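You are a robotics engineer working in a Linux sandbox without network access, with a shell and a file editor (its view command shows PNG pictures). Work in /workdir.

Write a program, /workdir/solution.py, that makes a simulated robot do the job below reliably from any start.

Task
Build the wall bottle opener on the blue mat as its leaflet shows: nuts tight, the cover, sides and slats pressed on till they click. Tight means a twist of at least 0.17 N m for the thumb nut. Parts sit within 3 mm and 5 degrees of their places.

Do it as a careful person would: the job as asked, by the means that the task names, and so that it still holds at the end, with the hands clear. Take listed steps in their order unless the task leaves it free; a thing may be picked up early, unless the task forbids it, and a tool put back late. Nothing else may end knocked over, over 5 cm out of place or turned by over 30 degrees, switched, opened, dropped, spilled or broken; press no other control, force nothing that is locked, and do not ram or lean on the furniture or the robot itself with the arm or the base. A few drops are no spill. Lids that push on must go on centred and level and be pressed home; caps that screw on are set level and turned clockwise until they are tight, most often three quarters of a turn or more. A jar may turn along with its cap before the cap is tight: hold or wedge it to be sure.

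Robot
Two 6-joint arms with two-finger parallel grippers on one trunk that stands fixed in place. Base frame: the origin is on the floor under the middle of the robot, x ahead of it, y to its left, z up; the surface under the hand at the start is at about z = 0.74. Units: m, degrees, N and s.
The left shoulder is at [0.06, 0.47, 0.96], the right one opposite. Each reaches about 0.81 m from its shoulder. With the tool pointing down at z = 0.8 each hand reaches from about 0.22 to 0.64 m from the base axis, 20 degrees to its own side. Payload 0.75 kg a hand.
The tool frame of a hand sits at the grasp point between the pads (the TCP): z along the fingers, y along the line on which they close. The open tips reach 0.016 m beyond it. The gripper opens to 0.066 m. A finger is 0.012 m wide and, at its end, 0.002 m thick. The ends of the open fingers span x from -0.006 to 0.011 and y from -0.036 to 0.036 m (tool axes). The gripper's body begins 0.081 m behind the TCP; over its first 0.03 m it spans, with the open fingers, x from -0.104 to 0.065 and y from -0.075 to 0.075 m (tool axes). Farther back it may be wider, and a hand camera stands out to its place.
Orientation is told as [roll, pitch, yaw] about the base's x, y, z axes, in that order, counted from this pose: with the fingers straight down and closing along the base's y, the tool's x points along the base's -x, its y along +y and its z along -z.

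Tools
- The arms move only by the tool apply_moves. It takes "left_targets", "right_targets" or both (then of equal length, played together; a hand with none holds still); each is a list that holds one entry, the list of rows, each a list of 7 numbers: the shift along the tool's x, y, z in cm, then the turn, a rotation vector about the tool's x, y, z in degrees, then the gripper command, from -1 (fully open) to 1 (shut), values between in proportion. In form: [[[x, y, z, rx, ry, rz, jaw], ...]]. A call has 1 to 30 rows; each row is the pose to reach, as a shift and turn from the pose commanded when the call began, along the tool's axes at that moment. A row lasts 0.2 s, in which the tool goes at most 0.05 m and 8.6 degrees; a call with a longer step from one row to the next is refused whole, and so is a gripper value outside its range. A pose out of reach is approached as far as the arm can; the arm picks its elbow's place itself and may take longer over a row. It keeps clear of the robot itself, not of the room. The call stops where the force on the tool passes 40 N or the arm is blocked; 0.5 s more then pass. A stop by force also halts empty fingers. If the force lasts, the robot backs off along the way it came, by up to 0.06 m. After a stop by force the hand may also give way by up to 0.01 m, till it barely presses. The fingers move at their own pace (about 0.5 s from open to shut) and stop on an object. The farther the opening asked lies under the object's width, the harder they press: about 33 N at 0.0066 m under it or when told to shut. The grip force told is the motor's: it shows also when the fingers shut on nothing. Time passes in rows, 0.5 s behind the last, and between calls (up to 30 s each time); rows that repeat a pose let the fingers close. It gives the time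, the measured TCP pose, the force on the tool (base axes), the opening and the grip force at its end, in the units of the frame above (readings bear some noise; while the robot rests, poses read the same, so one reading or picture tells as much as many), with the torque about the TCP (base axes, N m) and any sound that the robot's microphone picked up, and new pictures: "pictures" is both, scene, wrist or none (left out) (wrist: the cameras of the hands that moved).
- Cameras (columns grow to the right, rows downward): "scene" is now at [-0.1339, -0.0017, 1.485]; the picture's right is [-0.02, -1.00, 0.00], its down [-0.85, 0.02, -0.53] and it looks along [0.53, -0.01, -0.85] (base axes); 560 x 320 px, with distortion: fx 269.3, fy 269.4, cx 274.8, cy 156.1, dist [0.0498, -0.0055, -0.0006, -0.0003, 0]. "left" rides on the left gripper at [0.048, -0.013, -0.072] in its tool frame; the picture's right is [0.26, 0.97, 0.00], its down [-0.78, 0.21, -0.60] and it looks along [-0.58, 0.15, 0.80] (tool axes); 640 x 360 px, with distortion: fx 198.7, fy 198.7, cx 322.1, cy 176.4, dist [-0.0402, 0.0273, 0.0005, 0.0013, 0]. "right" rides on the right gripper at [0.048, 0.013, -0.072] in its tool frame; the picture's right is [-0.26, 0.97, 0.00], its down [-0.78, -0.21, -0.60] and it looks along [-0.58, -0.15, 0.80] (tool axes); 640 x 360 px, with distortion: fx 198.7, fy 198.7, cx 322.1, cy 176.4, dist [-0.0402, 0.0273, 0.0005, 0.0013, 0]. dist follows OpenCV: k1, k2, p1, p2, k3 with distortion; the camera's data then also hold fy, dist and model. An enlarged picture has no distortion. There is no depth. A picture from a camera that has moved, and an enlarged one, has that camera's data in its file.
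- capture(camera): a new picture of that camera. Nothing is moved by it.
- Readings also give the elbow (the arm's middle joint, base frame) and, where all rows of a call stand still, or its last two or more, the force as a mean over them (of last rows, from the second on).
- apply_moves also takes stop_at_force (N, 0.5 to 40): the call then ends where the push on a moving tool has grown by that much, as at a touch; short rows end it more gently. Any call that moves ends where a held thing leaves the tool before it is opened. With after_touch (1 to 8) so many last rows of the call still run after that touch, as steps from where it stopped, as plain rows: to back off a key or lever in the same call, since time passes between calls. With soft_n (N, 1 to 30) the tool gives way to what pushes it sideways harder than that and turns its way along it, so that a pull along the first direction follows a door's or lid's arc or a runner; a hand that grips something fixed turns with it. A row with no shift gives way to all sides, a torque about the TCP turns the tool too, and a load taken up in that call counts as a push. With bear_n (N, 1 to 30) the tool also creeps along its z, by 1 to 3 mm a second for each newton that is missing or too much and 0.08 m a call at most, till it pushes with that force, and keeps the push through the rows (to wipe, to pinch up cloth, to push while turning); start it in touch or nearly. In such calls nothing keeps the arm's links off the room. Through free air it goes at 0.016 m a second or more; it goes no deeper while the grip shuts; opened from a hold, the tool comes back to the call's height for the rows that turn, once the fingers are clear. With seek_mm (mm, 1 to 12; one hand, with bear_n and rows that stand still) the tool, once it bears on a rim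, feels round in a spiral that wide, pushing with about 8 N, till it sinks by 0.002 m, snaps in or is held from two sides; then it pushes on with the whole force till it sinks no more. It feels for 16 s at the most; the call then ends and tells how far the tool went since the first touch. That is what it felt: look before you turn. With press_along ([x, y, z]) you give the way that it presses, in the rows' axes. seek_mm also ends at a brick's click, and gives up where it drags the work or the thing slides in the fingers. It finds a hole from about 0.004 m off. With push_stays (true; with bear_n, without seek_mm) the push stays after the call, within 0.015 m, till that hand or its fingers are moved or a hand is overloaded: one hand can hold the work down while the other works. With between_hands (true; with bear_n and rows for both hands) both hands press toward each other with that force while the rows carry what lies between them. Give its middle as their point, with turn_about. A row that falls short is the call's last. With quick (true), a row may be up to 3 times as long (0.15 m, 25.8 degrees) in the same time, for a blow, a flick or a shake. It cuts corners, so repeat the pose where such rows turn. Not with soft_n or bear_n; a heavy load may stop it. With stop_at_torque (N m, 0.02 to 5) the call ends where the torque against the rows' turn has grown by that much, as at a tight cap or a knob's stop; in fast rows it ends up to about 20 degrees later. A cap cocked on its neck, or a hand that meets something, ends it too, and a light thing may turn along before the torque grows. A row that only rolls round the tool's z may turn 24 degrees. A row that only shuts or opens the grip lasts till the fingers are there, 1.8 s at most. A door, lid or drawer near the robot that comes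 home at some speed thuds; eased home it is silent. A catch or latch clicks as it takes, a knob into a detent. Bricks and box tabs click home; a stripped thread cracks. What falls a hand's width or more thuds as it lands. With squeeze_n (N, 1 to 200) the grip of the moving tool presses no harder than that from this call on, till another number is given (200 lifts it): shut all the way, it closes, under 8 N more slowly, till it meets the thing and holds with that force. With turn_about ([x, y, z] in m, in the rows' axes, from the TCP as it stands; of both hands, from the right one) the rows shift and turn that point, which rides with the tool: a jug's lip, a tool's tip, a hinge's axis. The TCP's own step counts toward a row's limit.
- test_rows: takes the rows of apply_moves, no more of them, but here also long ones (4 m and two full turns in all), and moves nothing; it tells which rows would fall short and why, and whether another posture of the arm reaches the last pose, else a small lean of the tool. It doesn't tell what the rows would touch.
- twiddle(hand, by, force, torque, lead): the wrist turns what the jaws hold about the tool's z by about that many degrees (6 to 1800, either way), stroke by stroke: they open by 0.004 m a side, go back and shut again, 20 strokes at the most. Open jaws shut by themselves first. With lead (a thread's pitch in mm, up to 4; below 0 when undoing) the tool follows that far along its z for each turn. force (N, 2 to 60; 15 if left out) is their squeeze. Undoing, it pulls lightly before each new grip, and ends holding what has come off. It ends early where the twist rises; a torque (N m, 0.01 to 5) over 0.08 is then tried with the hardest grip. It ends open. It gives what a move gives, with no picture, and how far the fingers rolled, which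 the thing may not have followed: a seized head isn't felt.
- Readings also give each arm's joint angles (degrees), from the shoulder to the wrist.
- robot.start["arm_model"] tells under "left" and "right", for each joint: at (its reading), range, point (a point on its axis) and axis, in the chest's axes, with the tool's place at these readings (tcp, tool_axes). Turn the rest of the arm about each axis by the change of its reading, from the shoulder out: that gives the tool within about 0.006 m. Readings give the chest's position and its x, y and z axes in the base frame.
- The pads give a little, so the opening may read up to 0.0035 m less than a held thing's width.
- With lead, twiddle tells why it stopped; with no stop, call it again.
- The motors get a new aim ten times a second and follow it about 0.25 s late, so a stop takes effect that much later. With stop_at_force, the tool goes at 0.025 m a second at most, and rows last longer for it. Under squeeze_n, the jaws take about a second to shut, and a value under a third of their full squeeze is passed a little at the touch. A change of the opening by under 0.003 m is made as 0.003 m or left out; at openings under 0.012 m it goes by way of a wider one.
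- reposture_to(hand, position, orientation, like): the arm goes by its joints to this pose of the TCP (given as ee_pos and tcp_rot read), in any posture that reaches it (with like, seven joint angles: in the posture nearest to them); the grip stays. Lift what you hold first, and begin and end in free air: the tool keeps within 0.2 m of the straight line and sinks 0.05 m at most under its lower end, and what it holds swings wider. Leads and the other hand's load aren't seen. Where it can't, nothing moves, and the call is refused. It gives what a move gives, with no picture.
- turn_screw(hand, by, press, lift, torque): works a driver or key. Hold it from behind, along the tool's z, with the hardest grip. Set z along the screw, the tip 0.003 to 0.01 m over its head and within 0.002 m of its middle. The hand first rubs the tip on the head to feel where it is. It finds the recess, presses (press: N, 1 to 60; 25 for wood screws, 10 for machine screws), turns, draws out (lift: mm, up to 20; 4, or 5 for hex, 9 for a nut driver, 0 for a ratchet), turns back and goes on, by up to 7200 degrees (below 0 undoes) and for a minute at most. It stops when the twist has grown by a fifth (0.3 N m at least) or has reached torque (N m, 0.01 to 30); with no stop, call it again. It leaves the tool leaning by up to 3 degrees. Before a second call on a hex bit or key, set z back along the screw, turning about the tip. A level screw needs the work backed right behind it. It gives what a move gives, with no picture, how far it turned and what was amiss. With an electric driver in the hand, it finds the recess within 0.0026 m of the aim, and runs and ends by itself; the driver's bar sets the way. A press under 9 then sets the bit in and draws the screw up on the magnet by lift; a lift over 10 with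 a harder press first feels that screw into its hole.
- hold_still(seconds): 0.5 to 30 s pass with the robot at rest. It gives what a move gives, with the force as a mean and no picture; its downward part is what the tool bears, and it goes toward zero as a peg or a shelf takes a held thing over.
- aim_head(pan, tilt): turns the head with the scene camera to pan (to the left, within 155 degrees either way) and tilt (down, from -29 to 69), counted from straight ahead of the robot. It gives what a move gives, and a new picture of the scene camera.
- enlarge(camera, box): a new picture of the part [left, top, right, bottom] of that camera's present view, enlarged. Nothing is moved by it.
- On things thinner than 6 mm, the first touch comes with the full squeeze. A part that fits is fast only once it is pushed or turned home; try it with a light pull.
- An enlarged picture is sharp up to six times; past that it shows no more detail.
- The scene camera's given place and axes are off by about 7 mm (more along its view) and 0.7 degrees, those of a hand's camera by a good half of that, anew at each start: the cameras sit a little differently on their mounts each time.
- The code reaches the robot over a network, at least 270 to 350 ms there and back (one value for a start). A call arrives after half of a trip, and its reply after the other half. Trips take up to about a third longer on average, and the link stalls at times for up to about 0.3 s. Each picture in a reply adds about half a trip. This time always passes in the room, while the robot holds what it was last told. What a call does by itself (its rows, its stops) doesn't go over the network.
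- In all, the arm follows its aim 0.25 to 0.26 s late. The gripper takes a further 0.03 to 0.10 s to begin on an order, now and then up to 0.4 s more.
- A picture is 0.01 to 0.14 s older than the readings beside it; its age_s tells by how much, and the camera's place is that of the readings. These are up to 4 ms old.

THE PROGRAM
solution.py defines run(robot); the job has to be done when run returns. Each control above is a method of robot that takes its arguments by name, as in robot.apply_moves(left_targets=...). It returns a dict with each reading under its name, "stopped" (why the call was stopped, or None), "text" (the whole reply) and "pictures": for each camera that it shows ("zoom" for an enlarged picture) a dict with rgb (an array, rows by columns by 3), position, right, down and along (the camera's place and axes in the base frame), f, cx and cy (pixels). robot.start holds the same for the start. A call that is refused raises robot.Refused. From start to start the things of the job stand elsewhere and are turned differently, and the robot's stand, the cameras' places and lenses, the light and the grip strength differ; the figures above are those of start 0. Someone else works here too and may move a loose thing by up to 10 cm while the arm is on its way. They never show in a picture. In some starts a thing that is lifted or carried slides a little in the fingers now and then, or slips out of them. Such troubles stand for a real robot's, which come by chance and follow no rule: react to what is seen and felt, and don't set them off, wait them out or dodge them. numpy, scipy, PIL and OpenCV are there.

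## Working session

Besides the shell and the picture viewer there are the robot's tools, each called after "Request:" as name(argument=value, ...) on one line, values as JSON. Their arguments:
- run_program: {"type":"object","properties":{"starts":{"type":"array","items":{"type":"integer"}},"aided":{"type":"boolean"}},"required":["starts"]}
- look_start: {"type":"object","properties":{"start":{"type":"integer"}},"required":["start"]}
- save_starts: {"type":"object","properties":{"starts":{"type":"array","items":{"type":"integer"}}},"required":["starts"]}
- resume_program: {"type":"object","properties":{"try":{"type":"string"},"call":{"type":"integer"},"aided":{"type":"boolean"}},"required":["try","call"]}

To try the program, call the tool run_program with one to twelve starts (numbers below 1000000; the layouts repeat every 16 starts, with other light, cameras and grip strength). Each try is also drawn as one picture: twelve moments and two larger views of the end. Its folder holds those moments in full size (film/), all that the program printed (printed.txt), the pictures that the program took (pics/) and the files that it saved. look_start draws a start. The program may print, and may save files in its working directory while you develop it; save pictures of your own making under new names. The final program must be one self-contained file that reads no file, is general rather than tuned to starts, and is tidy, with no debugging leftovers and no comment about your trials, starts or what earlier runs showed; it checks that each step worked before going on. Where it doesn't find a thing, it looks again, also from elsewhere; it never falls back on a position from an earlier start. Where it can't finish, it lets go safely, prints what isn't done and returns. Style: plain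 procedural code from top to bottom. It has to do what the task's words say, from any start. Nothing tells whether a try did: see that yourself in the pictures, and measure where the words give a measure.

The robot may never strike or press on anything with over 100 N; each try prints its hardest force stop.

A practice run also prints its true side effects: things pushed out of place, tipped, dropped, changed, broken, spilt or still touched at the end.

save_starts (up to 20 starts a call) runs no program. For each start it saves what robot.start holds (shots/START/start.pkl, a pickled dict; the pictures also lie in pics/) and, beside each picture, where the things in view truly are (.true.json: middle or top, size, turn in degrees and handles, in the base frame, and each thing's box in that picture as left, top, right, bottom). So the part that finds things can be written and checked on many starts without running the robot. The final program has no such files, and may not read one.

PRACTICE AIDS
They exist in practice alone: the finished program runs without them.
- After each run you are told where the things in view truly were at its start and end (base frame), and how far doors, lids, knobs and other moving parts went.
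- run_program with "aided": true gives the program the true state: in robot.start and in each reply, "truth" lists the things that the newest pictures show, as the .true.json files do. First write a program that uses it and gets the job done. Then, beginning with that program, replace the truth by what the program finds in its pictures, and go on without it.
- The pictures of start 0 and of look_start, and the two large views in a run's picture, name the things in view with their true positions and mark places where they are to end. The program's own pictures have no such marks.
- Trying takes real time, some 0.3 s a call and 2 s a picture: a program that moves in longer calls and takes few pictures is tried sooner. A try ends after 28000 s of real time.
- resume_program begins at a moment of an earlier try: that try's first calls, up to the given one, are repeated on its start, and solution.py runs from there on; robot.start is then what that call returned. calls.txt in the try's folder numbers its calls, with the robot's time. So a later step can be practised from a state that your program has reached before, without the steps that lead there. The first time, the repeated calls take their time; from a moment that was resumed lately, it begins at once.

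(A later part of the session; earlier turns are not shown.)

View /workdir/v/x.png

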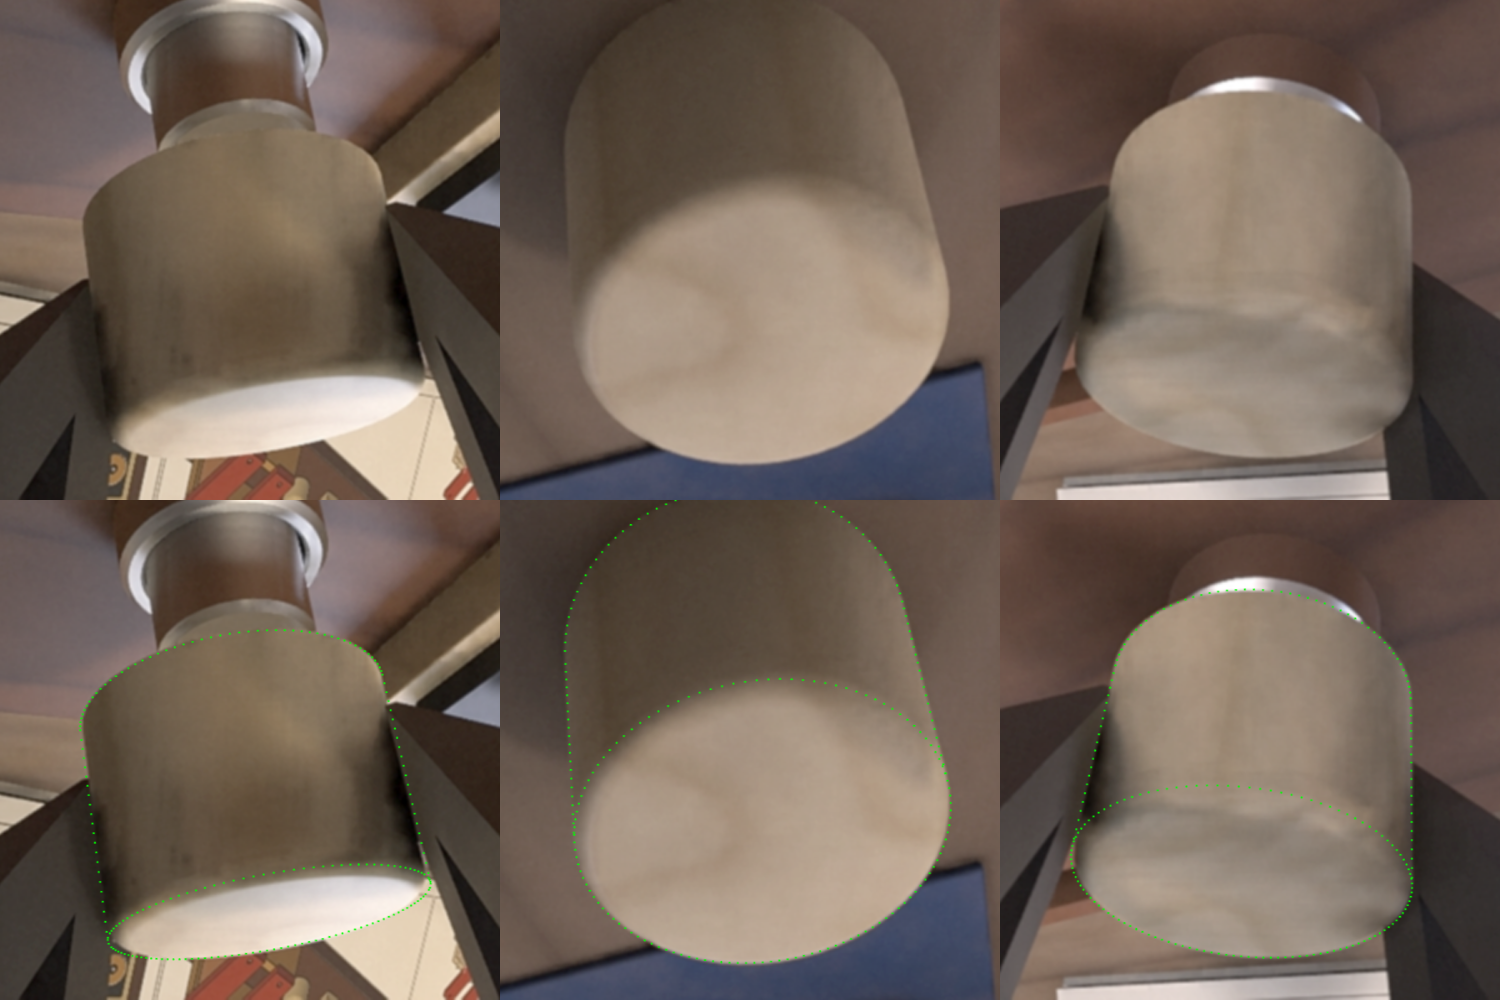

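```bash
cd /workdir; wc -l src/*.py; cat src/a_geometry.py
```

```text
   275 src/a_geometry.py
   180 src/b_vision.py
   256 src/c_find.py
   198 src/d_arms.py
   444 src/e_plan.py
   195 src/f_look.py
   536 src/g_skills.py
    85 src/h_run.py
  2169 total
"""Builds the wall bottle opener on the blue mat, in the order of its leaflet.

Things are found and measured by fitting the edges of their shapes to the pictures. Each picture of
a hand camera also teaches the program how that arm's true pose differs from its readings.
Lengths are in metres and angles in radians; only the shapes are given in millimetres.
"""
import contextlib
import itertools

import cv2
import numpy as np
from scipy.spatial import ConvexHull
from scipy.spatial.transform import Rotation

MM = 0.001
DEG = np.pi / 180
TABLE = 0.74
UP = np.array([0.0, 0.0, 1.0])
HANDS = ('left', 'right')


# ---------------------------------------------------------------- rigid motions

def pose(turn=np.eye(3), place=(0, 0, 0)):
    out = np.zeros(np.broadcast_shapes(np.shape(turn)[:-2], np.shape(place)[:-1]) + (4, 4))
    out[..., :3, :3], out[..., :3, 3], out[..., 3, 3] = turn, place, 1
    return out


def rotation(vector):
    return Rotation.from_rotvec(vector).as_matrix()


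def about(axis, angle):
    """Rotation matrices about the x, y or z axis (0, 1, 2), for one angle or an array of them."""
    i, j = (axis + 1) % 3, (axis + 2) % 3
    out = np.zeros(np.shape(angle) + (3, 3))
    out[..., axis, axis] = 1
    out[..., i, i] = out[..., j, j] = np.cos(angle)
    out[..., j, i], out[..., i, j] = np.sin(angle), -np.sin(angle)
    return out


def flat(x, y, z, yaw=0.0):
    return pose(about(2, yaw), (x, y, z))


def raised(frame, height):
    return flat(0, 0, height) @ frame


def invert(frame):
    back = np.swapaxes(frame[..., :3, :3], -1, -2)
    return pose(back, -(back @ frame[..., :3, 3:])[..., 0])


def carry(frame, points):
    return points @ frame[:3, :3].T + frame[:3, 3]


def twisted(frame, twist, pivot=None):
    """The frame shifted by twist[:3] and turned by twist[3:] about the pivot (its origin if none)."""
    pivot = frame[:3, 3] if pivot is None else pivot
    turn = rotation(twist[3:])
    return pose(turn @ frame[:3, :3], pivot + turn @ (frame[:3, 3] - pivot) + twist[:3])


def difference(start, end):
    """The twist that takes start to end."""
    turn = Rotation.from_matrix(end[:3, :3] @ start[:3, :3].T).as_rotvec()
    return np.r_[end[:3, 3] - start[:3, 3], turn]


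def size(vector):
    return float(np.linalg.norm(vector))


def yaw_of(frame):
    return np.arctan2(frame[1, 0], frame[0, 0])


def upright(frame):
    return frame[2, 2] > 0.9


def spread(shift=0.0, height=0.0, tilt=0.0, yaw=0.0):
    """Columns of twists, each as large as the doubt about a pose in that direction."""
    sizes = np.array([shift, shift, height, tilt, tilt, yaw])
    return np.diag(sizes)[:, sizes > 0]


# ---------------------------------------------------------------- shapes

def straight_edge(start, end, normals, gap):
    start, end = np.array(start, float), np.array(end, float)
    length = size(end - start)
    count = max(1, round(length / gap))
    along = (end - start) / length
    points = start + np.outer(0.7 + (np.arange(count) + 0.5) / count * (length - 1.4), along)
    return np.hstack([points, np.tile(np.r_[along, normals[0], normals[1]], (count, 1))])


def round_edge(x, y, radius, z, slopes, gap):
    """A circle between two faces, whose normals rise by these slopes (degrees) from straight outward."""
    angle = np.linspace(0, 2 * np.pi, max(14, round(8 * radius / gap)), endpoint=False)
    out = np.column_stack([np.cos(angle), np.sin(angle), 0 * angle])
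    normals = [out * np.cos(slope * DEG) + UP * np.sin(slope * DEG) for slope in slopes]
    return np.hstack([out * radius + (x, y, z), np.cross(UP, out), *normals])


def box_edges(low, high, top_only, gap):
    edges = []
    for i, a, b in np.ndindex(3, 2, 2):
        j, k = (i + 1) % 3, (i + 2) % 3
        start = low.copy()
        start[j], start[k] = (low, high)[a][j], (low, high)[b][k]
        end = start.copy()
        end[i] = high[i]
        if not top_only:
            edges.append(straight_edge(start, end, (np.eye(3)[j] * (2 * a - 1), np.eye(3)[k] * (2 * b - 1)), gap))
        elif i < 2 and start[2] == high[2]:
            edges.append(straight_edge(start, end, (UP, UP), gap))
    return edges


def make_shape(*pieces, gap=1.2):
    """Edge points and convex solids of a list of pieces.

    box: a solid with slightly rounded edges; block: one without; rim: only the top edges of a box; rod: an upright
    cylinder with chamfers at its foot and head; hole: a circle on a face that looks up or down;
    wire: one edge; hull: a solid round points.
    """
    edges, rods, corners = [np.zeros((0, 12))], [], []
    for kind, *numbers in pieces:
        numbers = np.array(numbers, float)
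        if kind in ('box', 'block', 'rim'):
            low, high = numbers[0::2], numbers[1::2]
            if kind != 'block':
                inset = 0.17 * (kind == 'box')
                edges += box_edges(low + inset, high - inset, kind == 'rim', gap)
            if kind != 'rim':
                corners.append(np.array([np.where(pick, high, low) for pick in np.ndindex(2, 2, 2)]))
        elif kind == 'rod':
            x, y, radius, low, high, foot, head = numbers
            circles = [(radius, low + foot, (0, -45 if foot else -90)), (radius, high - head, (0, 45 if head else 90))]
            circles += [(radius - head, high, (45, 90))] if head else []
            edges += [round_edge(x, y, *circle, gap) for circle in circles]
            rods.append(np.array([x, y, radius, low + foot, high - head]) * MM)
            ring = about(2, np.arange(12) * np.pi / 6) @ (radius, 0, 0)
            corners.append(np.vstack([ring + (x, y, low), ring + (x, y, high)]))
        elif kind == 'hole':
            edges.append(round_edge(*numbers[:4], [90 * numbers[4]] * 2, gap))
        elif kind == 'wire':
            edges.append(straight_edge(*numbers, (UP, -UP), gap))
        else:
            corners.append(numbers)
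    edges = np.vstack(edges)
    edges[:, :3] *= MM
    solids = [(np.unique(ConvexHull(c * MM).equations.round(7), axis=0), c.min(0) * MM, c.max(0) * MM) for c in corners]
    every = np.vstack(corners) * MM
    return {'edges': edges, 'gap': gap * MM, 'rods': rods, 'solids': solids, 'corners': every,
            'middle': (every.min(0) + every.max(0)) / 2, 'radius': size(np.ptp(every, axis=0)) / 2}


def both_faces(x, y, radius, top):
    return ('hole', x, y, radius, top, 1), ('hole', x, y, radius, 0, -1)


# The poses of panels in the tray's rack, seen from the mat's middle.
SLOTS = [flat(x, 0, 0.0065, np.pi / 2) for x in (-0.222, -0.172, -0.122)]
SHAPES = {
    'bench': make_shape(
        ('rim', -75, 75, -180, 180, 0, 2), ('box', -255, -95, -205, 215, 0, 4),
        ('block', -75, 75, -180, 180, -9, 2),
        ('block', -250, -100, 167, 177, 0, 12), ('block', -250, -100, 113, 123, 0, 12),
        ('block', -153, -143, -200, -80, 0, 12), ('block', -207, -197, -200, -80, 0, 12),
        ('block', -242, -106, -46, 46, 0, 18), gap=3),
    'board': make_shape(
        ('box', -165, 165, -56, 56, 0, 19.9), ('rim', 142.7, 151.6, -36.7, 36.7, 0, 19.8),
        ('rim', 77.5, 138.5, 36.7, 49.3, 0, 19.8), ('rim', 77.5, 138.5, -49.3, -36.7, 0, 19.8),
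        ('rod', 16, 0, 13.3, 20, 28, 0, 1), ('hole', 16, 0, 10.6, 28, 1),
        ('rod', -135, 0, 2.7, 20, 49, 0, 0), ('rod', -45, 0, 2.7, 20, 49, 0, 0), gap=2),
    'plinth': make_shape(('box', -64, 64, -26, 26, 0, 10), *both_faces(-45, 0, 3.5, 10), *both_faces(45, 0, 3.5, 10)),
    'opener': make_shape(
        ('box', -58, 58, -21, 21, 0, 5), *both_faces(-45, 0, 3.5, 5), *both_faces(45, 0, 3.5, 5),
        ('hull', (-23, -5, 5), (-23, 5, 5), *[(x, y, z) for x, w, h in ((-12, 16, 16), (9, 19, 21))
                                              for y, z in ((-w, 5), (-0.65 * w, h), (0.65 * w, h), (w, 5))]),
        ('rim', 20, 24, -12.5, 12.5, 5, 12), ('block', 20, 24, -12.5, 12.5, 5, 12)),
    'nut': make_shape(('rod', 0, 0, 11.8, 8, 21, 0, 0), ('rod', 0, 0, 7.6, 0, 8, 0, 0), *both_faces(0, 0, 3, 21)),
    'slug': make_shape(('rod', 0, 0, 10, 0, 20, 1, 1)),
    'cover': make_shape(('rod', 0, 0, 18, 0, 24.8, 0, 0), ('hole', 0, 0, 13.6, 0, -1)),
    'bottom': make_shape(('box', -36, 36, -4, 4, 0, 49)),
    'side': make_shape(('box', -48, 48, -6, 6, 9.3, 52), ('box', -30, 30, -6, 6, 0, 9.3),
                       ('rod', -29, 0, 3, 52, 61, 0, 1), ('rod', 29, 0, 3, 52, 61, 0, 1)),
    'slat': make_shape(('box', -17, 17, -54, 54, 0, 10), *both_faces(0, -43, 3.3, 10), *both_faces(0, 43, 3.3, 10)),
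}

# What else stands on the table, seen from the mat's middle: the next kit and the leaflet.
SURROUNDINGS = make_shape(
    ('block', -295, 600, -268, 900, -40, 0), ('block', -257, 85, 243, 700, -9, 4),
    ('block', -88, 28, 246, 520, 0, 26), ('block', -126, 66, 257, 335, 20, 127), ('block', -99, 41, 335, 470, 0, 80),
    ('hull', *[(x, y, z) for y in (257, 335) for x, z in ((-102, 125), (42, 125), (-57, 262), (-3, 262))]),
    ('block', -215, -185, 262, 480, 0, 88),
    ('hull', *[(x, y, z) for y in (-240, 240) for x, z in ((160, 0), (400, 0), (250, 270), (400, 270))]))

# One finger in the tool's frame, with y counted from its gripping face.
FINGER_WIRES = [((4.85, -0.1, 16), (-4.85, -0.1, 16)), ((-5, 0, 15), (-17.7, 3.5, -20)), ((5.15, 3.4, 15), (12.3, 18.4, -20)),
                ((-0.9, 2.1, -3), (4.6, 4.7, -30)), ((-1.6, 2, -3), (-11.2, 4.7, -30))]
FINGER_HULLS = [[(x, y, z) for x, z, inner, outer in ((5, 16, 0, 3), (-5, 16, 0, 3), (16.2, -38, 5.6, 26.3), (-24.4, -38, 5.6, 26.3))
                 for y in (inner, outer)],
                [(x, y, z) for y in (6, 31) for x, z in ((16, -39), (25, -51), (26.5, -58), (24, -66), (28, -85), (-28, -85), (-25, -39))]]


def finger_shape(opening):
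    """Both fingers in the tool's frame, at this opening."""
    pieces = []
    for side in (-1, 1):
        def at(*points):
            return [(x, side * (opening / 2 / MM + y), z) for x, y, z in points]
        pieces += [('wire', *at(*wire)) for wire in FINGER_WIRES]
        pieces += [('hull', *at(*hull)) for hull in FINGER_HULLS]
    return make_shape(*pieces)


def outline(shape, eye):
    """Points and directions of those edges of a shape that face the eye, all in the shape's frame."""
    edges = shape['edges']
    ray = eye - edges[:, :3]
    facing = ((ray * edges[:, 6:9]).sum(1) > 0) | ((ray * edges[:, 9:]).sum(1) > 0)
    parts, shown = [edges[:, :6]], [facing]
    for x, y, radius, low, high in shape['rods']:
        away = np.hypot(eye[0] - x, eye[1] - y)
        heights = np.linspace(low + MM, high - MM, max(2, round((high - low) / shape['gap'])))
        for side in (-1, 1):
            angle = np.arctan2(eye[1] - y, eye[0] - x) + side * np.arccos(min(1, radius / away))
            line = np.tile([x + radius * np.cos(angle), y + radius * np.sin(angle), 0, 0, 0, 1], (len(heights), 1))
            line[:, 2] = heights
            parts.append(line)
            shown.append(np.full(len(heights), away > 1.3 * radius))
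    index = np.nonzero(np.concatenate(shown))[0]
    edges = np.vstack(parts)[index]
    return edges[:, :3], edges[:, 3:], index


def hidden(points, eye, body):
    """Which points the body hides from the eye."""
    back = invert(body['pose'])
    eye = carry(back, eye)
    rays = carry(back, points) - eye
    out = np.zeros(len(points), bool)
    for planes, _, _ in body['shape']['solids']:
        rate = rays @ planes[:, :3].T + 1e-12
        share = -(planes[:, :3] @ eye + planes[:, 3] + 0.0008) / rate
        out |= np.where(rate < 0, share, 0).max(1) < np.minimum(np.where(rate > 0, share, 1).min(1), 1)
    return out


def distance(points, bodies, limit=0.07):
    """How far each point is from the nearest body, up to the limit; below zero inside one."""
    every = points.reshape(-1, 3)
    out = np.full(len(every), limit)
    for body in bodies:
        local = carry(invert(body['pose']), every)
        shape = body['shape']
        around = np.nonzero(((local - shape['middle']) ** 2).sum(1) < (shape['radius'] + limit) ** 2)[0]
        local = local[around]
        for planes, low, high in shape['solids']:
            outside = np.linalg.norm(np.maximum(np.maximum(low - local, local - high), 0), axis=1)
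            near = outside < out[around]
            depth = (local[near] @ planes[:, :3].T + planes[:, 3]).max(1)
            depth = np.where(depth > 0, np.maximum(depth, outside[near]), depth)
            out[around[near]] = np.minimum(out[around[near]], depth)
    return out.reshape(points.shape[:-1])
```

```bash
cd /workdir; cat src/b_vision.py
```

```text
# ---------------------------------------------------------------- fitting shapes to pictures

# Rounds of a fit: how far edges are looked for, and how far off they may lie in each step (pixels).
ROUNDS = ((8, (4, 3, 2.5)), (6, (2.5, 2, 1.5)), (4, (1.2, 1, 1)))
FINER = ROUNDS[1:]
CHANCE = np.random.default_rng(0)


def picture_of(raw):
    axes = Rotation.from_matrix(np.column_stack([raw['right'], raw['down'], raw['along']])).as_matrix()
    return {'pose': pose(axes, raw['position']), 'focal': np.array([raw['f'], raw.get('fy', raw['f'])]),
            'centre': np.array([raw['cx'], raw['cy']]), 'lens': raw.get('dist', [0] * 5),
            'image': cv2.GaussianBlur(raw['rgb'].astype(np.float32), (0, 0), 0.7)}


def project(picture, points):
    local = carry(invert(picture['pose']), points)
    depth = np.maximum(local[..., 2], 1e-4)
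    x, y = np.clip(local[..., 0] / depth, -2.2, 2.2), np.clip(local[..., 1] / depth, -2.2, 2.2)
    k1, k2, p1, p2, k3 = picture['lens']
    r = x * x + y * y
    scale = 1 + r * (k1 + r * (k2 + r * k3))
    bent = np.stack([x * scale + 2 * p1 * x * y + p2 * (r + 2 * x * x),
                     y * scale + p1 * (r + 2 * y * y) + 2 * p2 * x * y], -1)
    return bent * picture['focal'] + picture['centre'], depth


def in_frame(picture, pixels, depth, border=4):
    height, width = picture['image'].shape[:2]
    return (depth > 0.02) & (pixels > border).all(-1) & (pixels < (width - 1 - border, height - 1 - border)).all(-1)


def edge_samples(picture, bodies, screens=(), spacing=5):
    """Evenly spaced edge points of the bodies that the picture should show, past the screens."""
    eye = picture['pose'][:3, 3]
    columns = []
    for number, body in enumerate(bodies):
        points, along, index = outline(body['shape'], carry(invert(body['pose']), eye))
        columns.append((carry(body['pose'], points), along @ body['pose'][:3, :3].T * body['shape']['gap'],
                        index, np.full(len(index), number)))
    points, along, index, owner = map(np.concatenate, zip(*columns))
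    pixels, depth = project(picture, points)
    step = (project(picture, points + 0.05 * along)[0] - pixels) / 0.05
    length = np.linalg.norm(step, axis=1) + 1e-9
    keep = np.nonzero(in_frame(picture, pixels, depth) & (index * 0.618 % 1 < length / spacing - 1e-6))[0]
    for body in [*bodies, *screens]:
        keep = keep[~hidden(points[keep], eye, body)]
    normal = step[keep, ::-1] * (1, -1) / length[keep, None]
    return {'point': points[keep], 'pixel': pixels[keep], 'normal': normal, 'depth': depth[keep],
            'owner': owner[keep], 'index': index[keep]}


def colours_at(picture, pixels):
    return cv2.remap(picture['image'], pixels.astype(np.float32), None, cv2.INTER_LINEAR, borderMode=cv2.BORDER_REPLICATE)


def edges_across(picture, samples, reach):
    """Places and strengths (0 to 1) of the picture's edges along each sample's normal."""
    pixel, normal = samples['pixel'][:, None], samples['normal'][:, None]
    if not len(pixel):
        return np.zeros((2, 0, 2 * reach + 1))
    line = pixel + np.arange(-reach - 2, reach + 3)[:, None] * normal
    colour = sum(colours_at(picture, line + side * normal[..., ::-1] * (-1, 1)) for side in (-1.3, 0, 1.3)) / 3
    change = np.linalg.norm(colour[:, 2:] - colour[:, :-2], axis=2) / 2
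    before, here, after = change[:, :-2], change[:, 1:-1], change[:, 2:]
    peak = (here > before) & (here >= after)
    place = np.arange(-reach, reach + 1) + 0.5 * peak * (before - after) / np.minimum(before - 2 * here + after, -1e-6)
    contrast = (here / (colour[:, 2:-2].mean(2) + 30)) ** 2
    return place, peak * contrast / (contrast + 0.04 ** 2)


def pixel_motion(picture, points, pivot, twists):
    """How the points move in the picture for each of the twists about the pivot."""
    local = carry(invert(picture['pose']), points)
    move = (twists[:3].T + np.cross(twists[3:].T, (points - pivot)[:, None])) @ picture['pose'][:3, :3]
    return (move[..., :2] - move[..., 2:] * (local[:, :2] / local[:, 2:])[:, None]) / local[:, 2:, None] * picture['focal']


def edge_maps(picture, blur):
    """Half-size maps of the edges' strength for twelve directions."""
    if 'edges' not in picture:
        image = picture['image']
        dx, dy = cv2.Sobel(image, -1, 1, 0) / 8, cv2.Sobel(image, -1, 0, 1) / 8
        xx, xy, yy = (dx * dx).sum(2), (dx * dy).sum(2), (dy * dy).sum(2)
        contrast = (xx + yy) / (image.mean(2) + 30) ** 2
        strength, angle = contrast / (contrast + 0.05 ** 2), np.arctan2(2 * xy, xx - yy)
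        picture['edges'] = [cv2.pyrDown(strength * np.exp(6 * (np.cos(angle - k * np.pi / 6) - 1))) for k in range(12)]
    if blur not in picture:
        picture[blur] = np.stack([cv2.GaussianBlur(layer, (0, 0), blur / 2) for layer in picture['edges']]) * (blur + 1) / 2
    return picture[blur]


def edge_support(maps, pixels, normals):
    """The mean of the maps over each row of pixels."""
    layer = np.round(np.arctan2(normals[:, 1], normals[:, 0]) / (np.pi / 12)).astype(int) % 12
    column = np.clip(pixels[..., 0] / 2 + 0.5, 0, maps.shape[2] - 1).astype(int)
    row = np.clip(pixels[..., 1] / 2 + 0.5, 0, maps.shape[1] - 1).astype(int)
    return maps[layer, row, column].mean(-1)


def mover(members, twists, pivot=None):
    """Bodies and pictures that move as one, and the doubt about their pose."""
    pivot = members[0]['pose'][:3, 3] if pivot is None else pivot
    return {'members': members, 'twists': twists, 'pivot': pivot.copy(), 'moved': np.zeros(twists.shape[1])}


def shift_mover(group, amount):
    twist = group['twists'] @ amount
    for member in group['members']:
        member['pose'] = twisted(member['pose'], twist, group['pivot'])
    group['pivot'] += twist[:3]
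    group['moved'] += amount


def sample_motion(picture, bodies, samples, group):
    members = [id(member) for member in group['members']]
    sense = np.array([id(body) in members for body in bodies], float) - (id(picture) in members)
    return pixel_motion(picture, samples['point'], group['pivot'], group['twists']) * sense[samples['owner'], None, None]


def rough_fit(picture, bodies, screens, group, again=True):
    """Moves a group to the best of many random poses within its doubt, then searches ever closer.

    After a long move it searches again from there.
    """
    samples = edge_samples(picture, bodies, screens, spacing=5 if len(bodies) == 1 else 11)
    if len(samples['pixel']) < 12:
        return
    motion = sample_motion(picture, bodies, samples, group)
    count = motion.shape[1]
    doubt = np.median(np.linalg.norm(motion, axis=(1, 2)))
    best, scatter = np.zeros(count), 1.3 * np.eye(count)
    for blur, tries in ((10, 2500), (6, 1500), (3, 600), (2, 300)):
        if blur > max(doubt, 3):
            continue
        maps, tries = edge_maps(picture, blur), tries * count // 6
        for _ in range(2):
            guesses = best + CHANCE.standard_normal((tries, count)) @ scatter.T
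            guesses[0] = best
            pixels = samples['pixel'] + np.tensordot(guesses, motion, (1, 1))
            merit = edge_support(maps, pixels, samples['normal']) - 0.006 * ((guesses + group['moved']) ** 2).sum(1)
            leaders = guesses[np.argsort(-merit)[:max(14, tries // 40)]]
            best = leaders[0]
            scatter = np.linalg.cholesky((leaders - best).T @ (leaders - best) / len(leaders) + 1e-4 * np.eye(count))
    shift_mover(group, best)
    if again and np.median(np.linalg.norm(best @ motion, axis=1)) > 12:
        rough_fit(picture, bodies, screens, group, False)


def fine_fit(pictures, bodies, screens, groups, rounds=ROUNDS):
    """Least-squares fit of the groups' poses. Notes in each body how many of its edge points were in
    view and how well they match, and in each group the doubt that is left."""
    ends = np.cumsum([0] + [len(group['moved']) for group in groups])
    for reach, widths in rounds:
        columns = []
        for picture in pictures:
            samples = edge_samples(picture, bodies, screens)
            motion = np.hstack([sample_motion(picture, bodies, samples, group) for group in groups])
            noise = np.hypot(1, 0.0003 * picture['focal'][0] / samples['depth'])
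            columns.append(((motion * samples['normal'][:, None]).sum(2), noise, samples['owner'],
                            *edges_across(picture, samples, reach)))
        slope, noise, owner, place, strength = map(np.concatenate, zip(*columns))
        moved = np.concatenate([group['moved'] for group in groups])
        step = np.zeros(len(moved))
        for width in widths:
            scale = np.maximum(width, 0.8 * noise)[:, None]
            merit = strength * np.exp(-0.5 * ((place - (slope @ step)[:, None]) / scale) ** 2)
            match = merit.max(1)
            weighted = slope.T * (0.5 * match / noise ** 2)
            doubt = np.linalg.inv(weighted @ slope + np.eye(len(moved)))
            step = doubt @ (weighted @ place[np.arange(len(place)), merit.argmax(1)] - moved)
        for group, first, last in zip(groups, ends, ends[1:]):
            shift_mover(group, step[first:last])
            group['doubt'] = doubt[first:last, first:last]
    for number, body in enumerate(bodies):
        body['seen'] = int((owner == number).sum())
        body['match'] = match[owner == number].sum() / max(body['seen'], 1)
    return match.sum() / max(len(match), 1), len(match)
```

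```bash
cd /workdir; cat src/c_find.py
```

```text
# ---------------------------------------------------------------- finding things

# Lit and shaded tone of each part against the table's: log brightness, red over green, green over blue.
TONES = {
    'plinth': ((1.1, -0.25, -0.11), (0.5, -0.09, 0.11)), 'opener': ((0.0, -0.23, -0.18), (-0.9, -0.2, -0.17)),
    'bottom': ((0.55, 0.03, 0.13), (-0.55, 0.26, 0.48)), 'side': ((0.8, -0.1, 0.14), (-0.4, 0.17, 0.55)),
    'slat': ((0.22, 0.47, 0.08), (-0.3, 0.6, 0.25)), 'nut': ((1.0, -0.19, 0.04), (-0.75, 0.2, 0.68)),
    'slug': ((1.2, -0.34, -0.24), (-0.4, -0.08, 0.05)), 'cover': ((0.7, -0.15, 0.04), (0.0, -0.05, 0.19))}
# The turn about its own z after which a part looks and fits the same.
SYMMETRY = {'board': 360, 'plinth': 180, 'opener': 360, 'bottom': 180, 'side': 180, 'slat': 180,
            'nut': 15, 'slug': 15, 'cover': 15}
ROUND = ('nut', 'slug', 'cover')
SLOTTED = ('side', 'bottom')
# How a part may lie after a fall: turned about its own x by so many degrees.
TIPPED = {'nut': (90, 180), 'slug': (90,), 'cover': (90, 180), 'bottom': (90,), 'side': (90,)}
# Where the board's middle is looked for, from the robot; and the parts, from the mat's middle.
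BOARD_AREA = np.array([[0.38, -0.25], [0.75, 0.33]])
AREA = np.array([[-0.30, -0.28], [0.18, 0.32]])


def grid(low, high, step):
    x, y = np.meshgrid(np.arange(low[0], high[0], step), np.arange(low[1], high[1], step), indexing='ij')
    return np.stack([x, y, 0 * x], -1)


BOARD_SHIFTS = grid((-0.02, -0.008), (0.021, 0.009), 0.004)[:, ::2].reshape(-1, 3)


def find_mat(picture, board):
    """The pose of the rectangle of the mat's size that best covers the blue near the board; or None."""
    step = 0.002
    points = grid(board['pose'][:2, 3] - (0.25, 0.35), board['pose'][:2, 3] + (0.25, 0.35), step) + UP * TABLE
    pixels, depth = project(picture, points)
    covered = hidden(points.reshape(-1, 3), picture['pose'][:3, 3], board).reshape(depth.shape)
    shown = in_frame(picture, pixels, depth) & ~covered
    colour = np.log(colours_at(picture, pixels) + 8)
    colour -= np.median(colour[shown], axis=0)
    blue = np.minimum((colour[..., 2] - colour[..., 0]) / 0.8, (colour[..., 2] - colour[..., 1]) / 0.43)
    blue = np.clip((blue - 0.35) / 0.25, -0.6, 1) * shown
    best = (0.04, None)
    for yaw in np.arange(-25, 25.1, 1) * DEG:
        offset = grid((-0.2, -0.2), (0.201, 0.201), step) @ about(2, yaw)
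        kernel = (np.abs(offset[..., :2]) < (0.075, 0.18)).all(-1)
        merit = cv2.filter2D(blue, -1, kernel / kernel.sum(), borderType=cv2.BORDER_CONSTANT)
        merit[np.linalg.norm(points - board['pose'][:3, 3], axis=-1) > 0.16] = 0
        if merit.max() > best[0]:
            best = (merit.max(), flat(*points.reshape(-1, 3)[merit.argmax()], yaw))
    return best[1]


def joined(tiles):
    """One picture out of several enlarged ones of the same view."""
    def inner(picture):
        return np.array([[picture['focal'][0], 0, picture['centre'][0]],
                         [0, picture['focal'][1], picture['centre'][1]], [0, 0, 1]])
    whole = dict(tiles[0])
    sizes = [np.array(tile['image'].shape[1::-1]) for tile in tiles]
    maps = [inner(whole) @ whole['pose'][:3, :3].T @ tile['pose'][:3, :3] @ np.linalg.inv(inner(tile)) for tile in tiles]
    corners = np.vstack([cv2.perspectiveTransform(np.array([[(0.0, 0.0), span]]), warp)[0] for span, warp in zip(sizes, maps)])
    low = np.ceil(corners.min(0))
    span = tuple((corners.max(0) - low - 1).astype(int))
    total, weight = 0, 1e-9
    for tile, warp in zip(tiles, maps):
        warp = np.array([[1, 0, -low[0]], [0, 1, -low[1]], [0, 0, 1]]) @ warp
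        fade = np.outer(*[np.bartlett(n) + 0.01 for n in tile['image'].shape[:2]]).astype(np.float32)
        fade = cv2.warpPerspective(fade, warp, span)[..., None]
        total = total + fade * cv2.warpPerspective(tile['image'], warp, span, borderMode=cv2.BORDER_REPLICATE)
        weight = weight + fade
    whole.update(image=(total / weight).astype(np.float32), centre=whole['centre'] - low)
    return whole


def tone_match(job, picture, kind, pixels):
    """From 0 to 1: how well the colour at each pixel suits this kind of part."""
    if 'table tone' not in picture:
        places, depth = project(picture, carry(job['bench']['pose'], grid((-0.28, -0.26), (0.14, 0.24), 0.01)))
        places = places[in_frame(picture, places, depth)]
        picture['table tone'] = np.median(colours_at(picture, places[None])[0], axis=0) if len(places) else 90.0
    rows = np.resize(pixels, (len(pixels) // 1000 + 1, 1000, 2))
    level = np.log((colours_at(picture, rows).reshape(-1, 3)[:len(pixels)] + 8) / (picture['table tone'] + 8))
    leeway = (0.3, 0.08, 0.12)
    tone = np.column_stack([level.mean(1), -np.diff(level)]) / leeway
    lit, shaded = np.array(TONES[kind]) / leeway
    share = np.clip((tone - lit) @ (shaded - lit) / size(shaded - lit) ** 2, 0, 1)
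    return np.exp(-0.5 * ((tone - lit - np.outer(share, shaded - lit)) ** 2).sum(1))


def colour_match(job, picture, body, screens):
    corners = body['shape']['corners']
    mix = np.random.default_rng(0).dirichlet(np.full(len(corners), 2.5 / len(corners)), 60)
    points = carry(body['pose'], mix @ corners)
    pixels, depth = project(picture, points)
    shown = in_frame(picture, pixels, depth)
    for screen in screens:
        shown &= ~hidden(points, picture['pose'][:3, 3], screen)
    return tone_match(job, picture, body['kind'], pixels[shown]).mean() if shown.sum() > 3 else 0.0


def resting_height(job, kind, points):
    """The height of what a part rests on when its middle is over these points."""
    if kind == 'board':
        return np.full(points.shape[:-1], TABLE + 0.002)
    height = np.full(points.shape[:-1], TABLE)
    overhang = 0 if kind in ROUND else 0.45 * SHAPES[kind]['radius']
    for body, count, reach in ((job['bench'], None, overhang), (job['board'], 1, 0)):
        local = carry(invert(body['pose']), points)[..., :2]
        for _, low, high in body['shape']['solids'][:count]:
            over = ((local > low[:2] - reach) & (local < high[:2] + reach)).all(-1)
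            height = np.where(over, np.maximum(height, body['pose'][2, 3] + high[2]), height)
    return height


def lying(kind, tipped):
    """The pose of a part that rests with its middle over the origin."""
    turn = about(0, tipped * DEG)
    middle = turn @ SHAPES[kind]['middle']
    return pose(turn, (-middle[0], -middle[1], -(SHAPES[kind]['corners'] @ turn.T)[:, 2].min()))


def unexplained(picture, maps, known):
    """The edge maps with what the known bodies account for toned down."""
    covered = np.zeros(maps.shape[1:], np.uint8)
    for body in known:
        corners, depths = project(picture, carry(body['pose'], body['shape']['corners']))
        if body['kind'] in TONES and depths.min() > 0.01:
            cv2.fillConvexPoly(covered, cv2.convexHull(np.int32(corners / 2)), 1)
        elif body['kind'] in ('board', 'bench'):
            for pixel in edge_samples(picture, [body], spacing=3)['pixel']:
                cv2.circle(covered, np.int32(pixel / 2 + 0.5), 2, 1, -1)
    return np.where(covered > 0, np.float32(0.25), np.minimum(maps, 0.7))


def likely_poses(job, picture, kind, tipped, screens):
    """The places and turns at which the picture's edges look most like the part."""
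    shape, rest = SHAPES[kind], lying(kind, tipped)
    step = max(0.0025, shape['radius'] / 26)
    if kind == 'board':
        places = grid(*BOARD_AREA, step).reshape(-1, 3)
    else:
        places = carry(job['bench']['pose'], grid(*AREA, step).reshape(-1, 3))
    places[:, 2] = resting_height(job, kind, places)
    middles = places + carry(rest, shape['middle'])
    pixels, depth = project(picture, middles)
    tone = np.ones(len(places))
    if kind != 'board':
        upper = project(picture, places + 1.9 * carry(rest, shape['middle']))[0]
        tone = np.maximum(tone_match(job, picture, kind, pixels), tone_match(job, picture, kind, upper))
    keep = in_frame(picture, pixels, depth) & (tone > 0.08) & (distance(middles, screens, 0.01) > 0.002)
    if not keep.any():
        return []
    places, pixels = places[keep], pixels[keep]
    maps = unexplained(picture, edge_maps(picture, 6 if kind == 'board' else 3), screens)
    yaws = [0] if kind in ROUND and tipped != 90 else np.arange(0, 360 if tipped else SYMMETRY[kind], 4 if step > 0.003 else 6)
    merit = np.zeros((len(places), len(yaws)))
    cells = np.unique(places[:, :2] // (0.1 * np.median(depth[keep])), axis=0, return_inverse=True)[1].ravel()
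    for cell in range(cells.max() + 1):
        inside = np.nonzero(cells == cell)[0]
        anchor = inside[len(inside) // 2]
        for column, yaw in enumerate(yaws):
            frame = flat(*places[anchor], yaw * DEG) @ rest
            points, along, _ = outline(shape, carry(invert(frame), picture['pose'][:3, 3]))
            some = slice(0, None, len(points) // 70 + 1)
            template = project(picture, carry(frame, points[some]))[0]
            tangent = project(picture, carry(frame, points[some] + 1e-4 * along[some]))[0] - template
            merit[inside, column] = edge_support(maps, pixels[inside, None] + template - pixels[anchor], tangent[:, ::-1] * (1, -1))
    merit *= 1 + tone[keep, None]
    found = []
    while len(found) < 50 and merit.max() > 0:
        row, column = np.unravel_index(merit.argmax(), merit.shape)
        found += [flat(*places[row], (yaws[column] + flip) * DEG) @ rest for flip in range(0, SYMMETRY[kind], 180)]
        merit[np.linalg.norm(places[:, :2] - places[row, :2], axis=1) < 2.5 * step] = 0
    return found


def middle_of(body):
    return carry(body['pose'], body['shape']['middle'])


def in_line(picture, body, others):
    """Whether the body only covers a known one of its kind."""
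    eye = picture['pose'][:3, 3]
    ray = (middle_of(body) - eye) / size(middle_of(body) - eye)
    return any(other['kind'] == body['kind'] and size(np.cross(middle_of(other) - eye, ray)) < 0.008 for other in others)


def bar_contrast(picture, opener):
    """Above zero if the opener's shiny bar is at the end where its pose has it."""
    spots = (grid((19, -8), (25.1, 8.1), 1) + (0, 0, 12)) * MM
    bar, hood = [colours_at(picture, project(picture, carry(opener['pose'], spots * (end, 1, 1)))[0]) for end in (1, -1)]
    return np.ptp(bar.mean((1, 2))) - np.ptp(hood.mean((1, 2)))


def merit_of(job, picture, body, screens):
    """From 0 to 1: how well a fitted body agrees with the picture and with what else is known."""
    others = [screen for screen in screens if screen['kind'] != 'bench']
    inner = carry(body['pose'], 0.7 * body['shape']['corners'] + 0.3 * body['shape']['middle'])
    if distance(inner, others, 0.01).min() < 0 or in_line(picture, body, others):
        return 0
    if sum(kind == body['kind'] and size(middle - middle_of(body)) < 0.008 for kind, middle in job['sought in vain']) > 1:
        return 0
    if body['kind'] == 'opener' and bar_contrast(picture, body) < 0:
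        return 0
    merit = body['match'] * body['seen'] / (body['seen'] + 3)
    if body['kind'] == 'board':
        return merit
    by_leaflet = carry(invert(job['bench']['pose']), middle_of(body))[0] > 0.115
    return merit * min(1, 0.4 + colour_match(job, picture, body, screens)) * (0.85 if by_leaflet else 1)


def search(job, picture, kind, screens, tipped=0, least=0.47):
    """The body of this kind that fits the picture best, apart from those that are known; or None."""
    maps = np.minimum(edge_maps(picture, 6 if kind == 'board' else 3), 0.7)
    bodies = []
    for frame in likely_poses(job, picture, kind, tipped, screens):
        body = {'kind': kind, 'shape': SHAPES[kind], 'pose': frame}
        samples = edge_samples(picture, [body], screens)
        if len(samples['pixel']) > 8:
            body.update(seen=len(samples['pixel']), match=edge_support(maps, samples['pixel'], samples['normal']))
            bodies.append(body)
    bodies = sorted(bodies, key=lambda body: -merit_of(job, picture, body, screens))[:6]
    if kind in SLOTTED and not tipped:
        bodies += [{'kind': kind, 'shape': SHAPES[kind], 'pose': job['bench']['pose'] @ slot} for slot in SLOTS]
    for body in bodies:
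        rough_fit(picture, [body], screens, mover([body], spread(0.005 if kind == 'board' else 0.0015, 0, 0, 2 * DEG)))
        fine_fit([picture], [body], screens, [mover([body], spread(0.004, 0.006 if kind == 'board' else 0.001, 0, 3 * DEG))])
        body['merit'] = merit_of(job, picture, body, screens)
    return max((body for body in bodies if body['merit'] > least), key=lambda body: body['merit'], default=None)


def refit(picture, body, shifts):
    """The best of the fits of a lying body that begin at these shifts from its pose."""
    trials = [dict(body, pose=pose(place=shift) @ body['pose']) for shift in shifts]
    for trial in trials * 2:
        fine_fit([picture], [trial], [], [mover([trial], spread(0.006, 0.004, 0, 3 * DEG))])
    return max(trials, key=lambda trial: trial['match'])


def find_bench(job, picture):
    """Finds the board, the mat and the tray, and corrects the picture's pose by their known sizes."""
    board = search(job, picture, 'board', [], least=0.3)
    if board is None:
        return False
    board = refit(picture, board, BOARD_SHIFTS)
    sight = board['pose'][:3, 3] - picture['pose'][:3, 3]
    board['pose'][:3, 3] += sight * (TABLE + 0.002 - board['pose'][2, 3]) / sight[2]
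    movers = [mover([picture], spread(0.007, 0.01, 0.7 * DEG, 0.7 * DEG)), mover([board], spread(0.02, 0, 0, 3 * DEG))]
    fine_fit([picture], [board], [], movers)
    mat = find_mat(picture, board)
    if mat is None:
        return False
    bench = {'kind': 'bench', 'shape': SHAPES['bench'], 'pose': mat}
    fine_fit([picture], [bench, board], [], movers + [mover([bench], spread(0.004, 0, 0, DEG))])
    job.update(board=board, bench=bench, surroundings={'kind': 'surroundings', 'shape': SURROUNDINGS, 'pose': bench['pose']})
    return bench['match'] > 0.35 and board['match'] > 0.6
```

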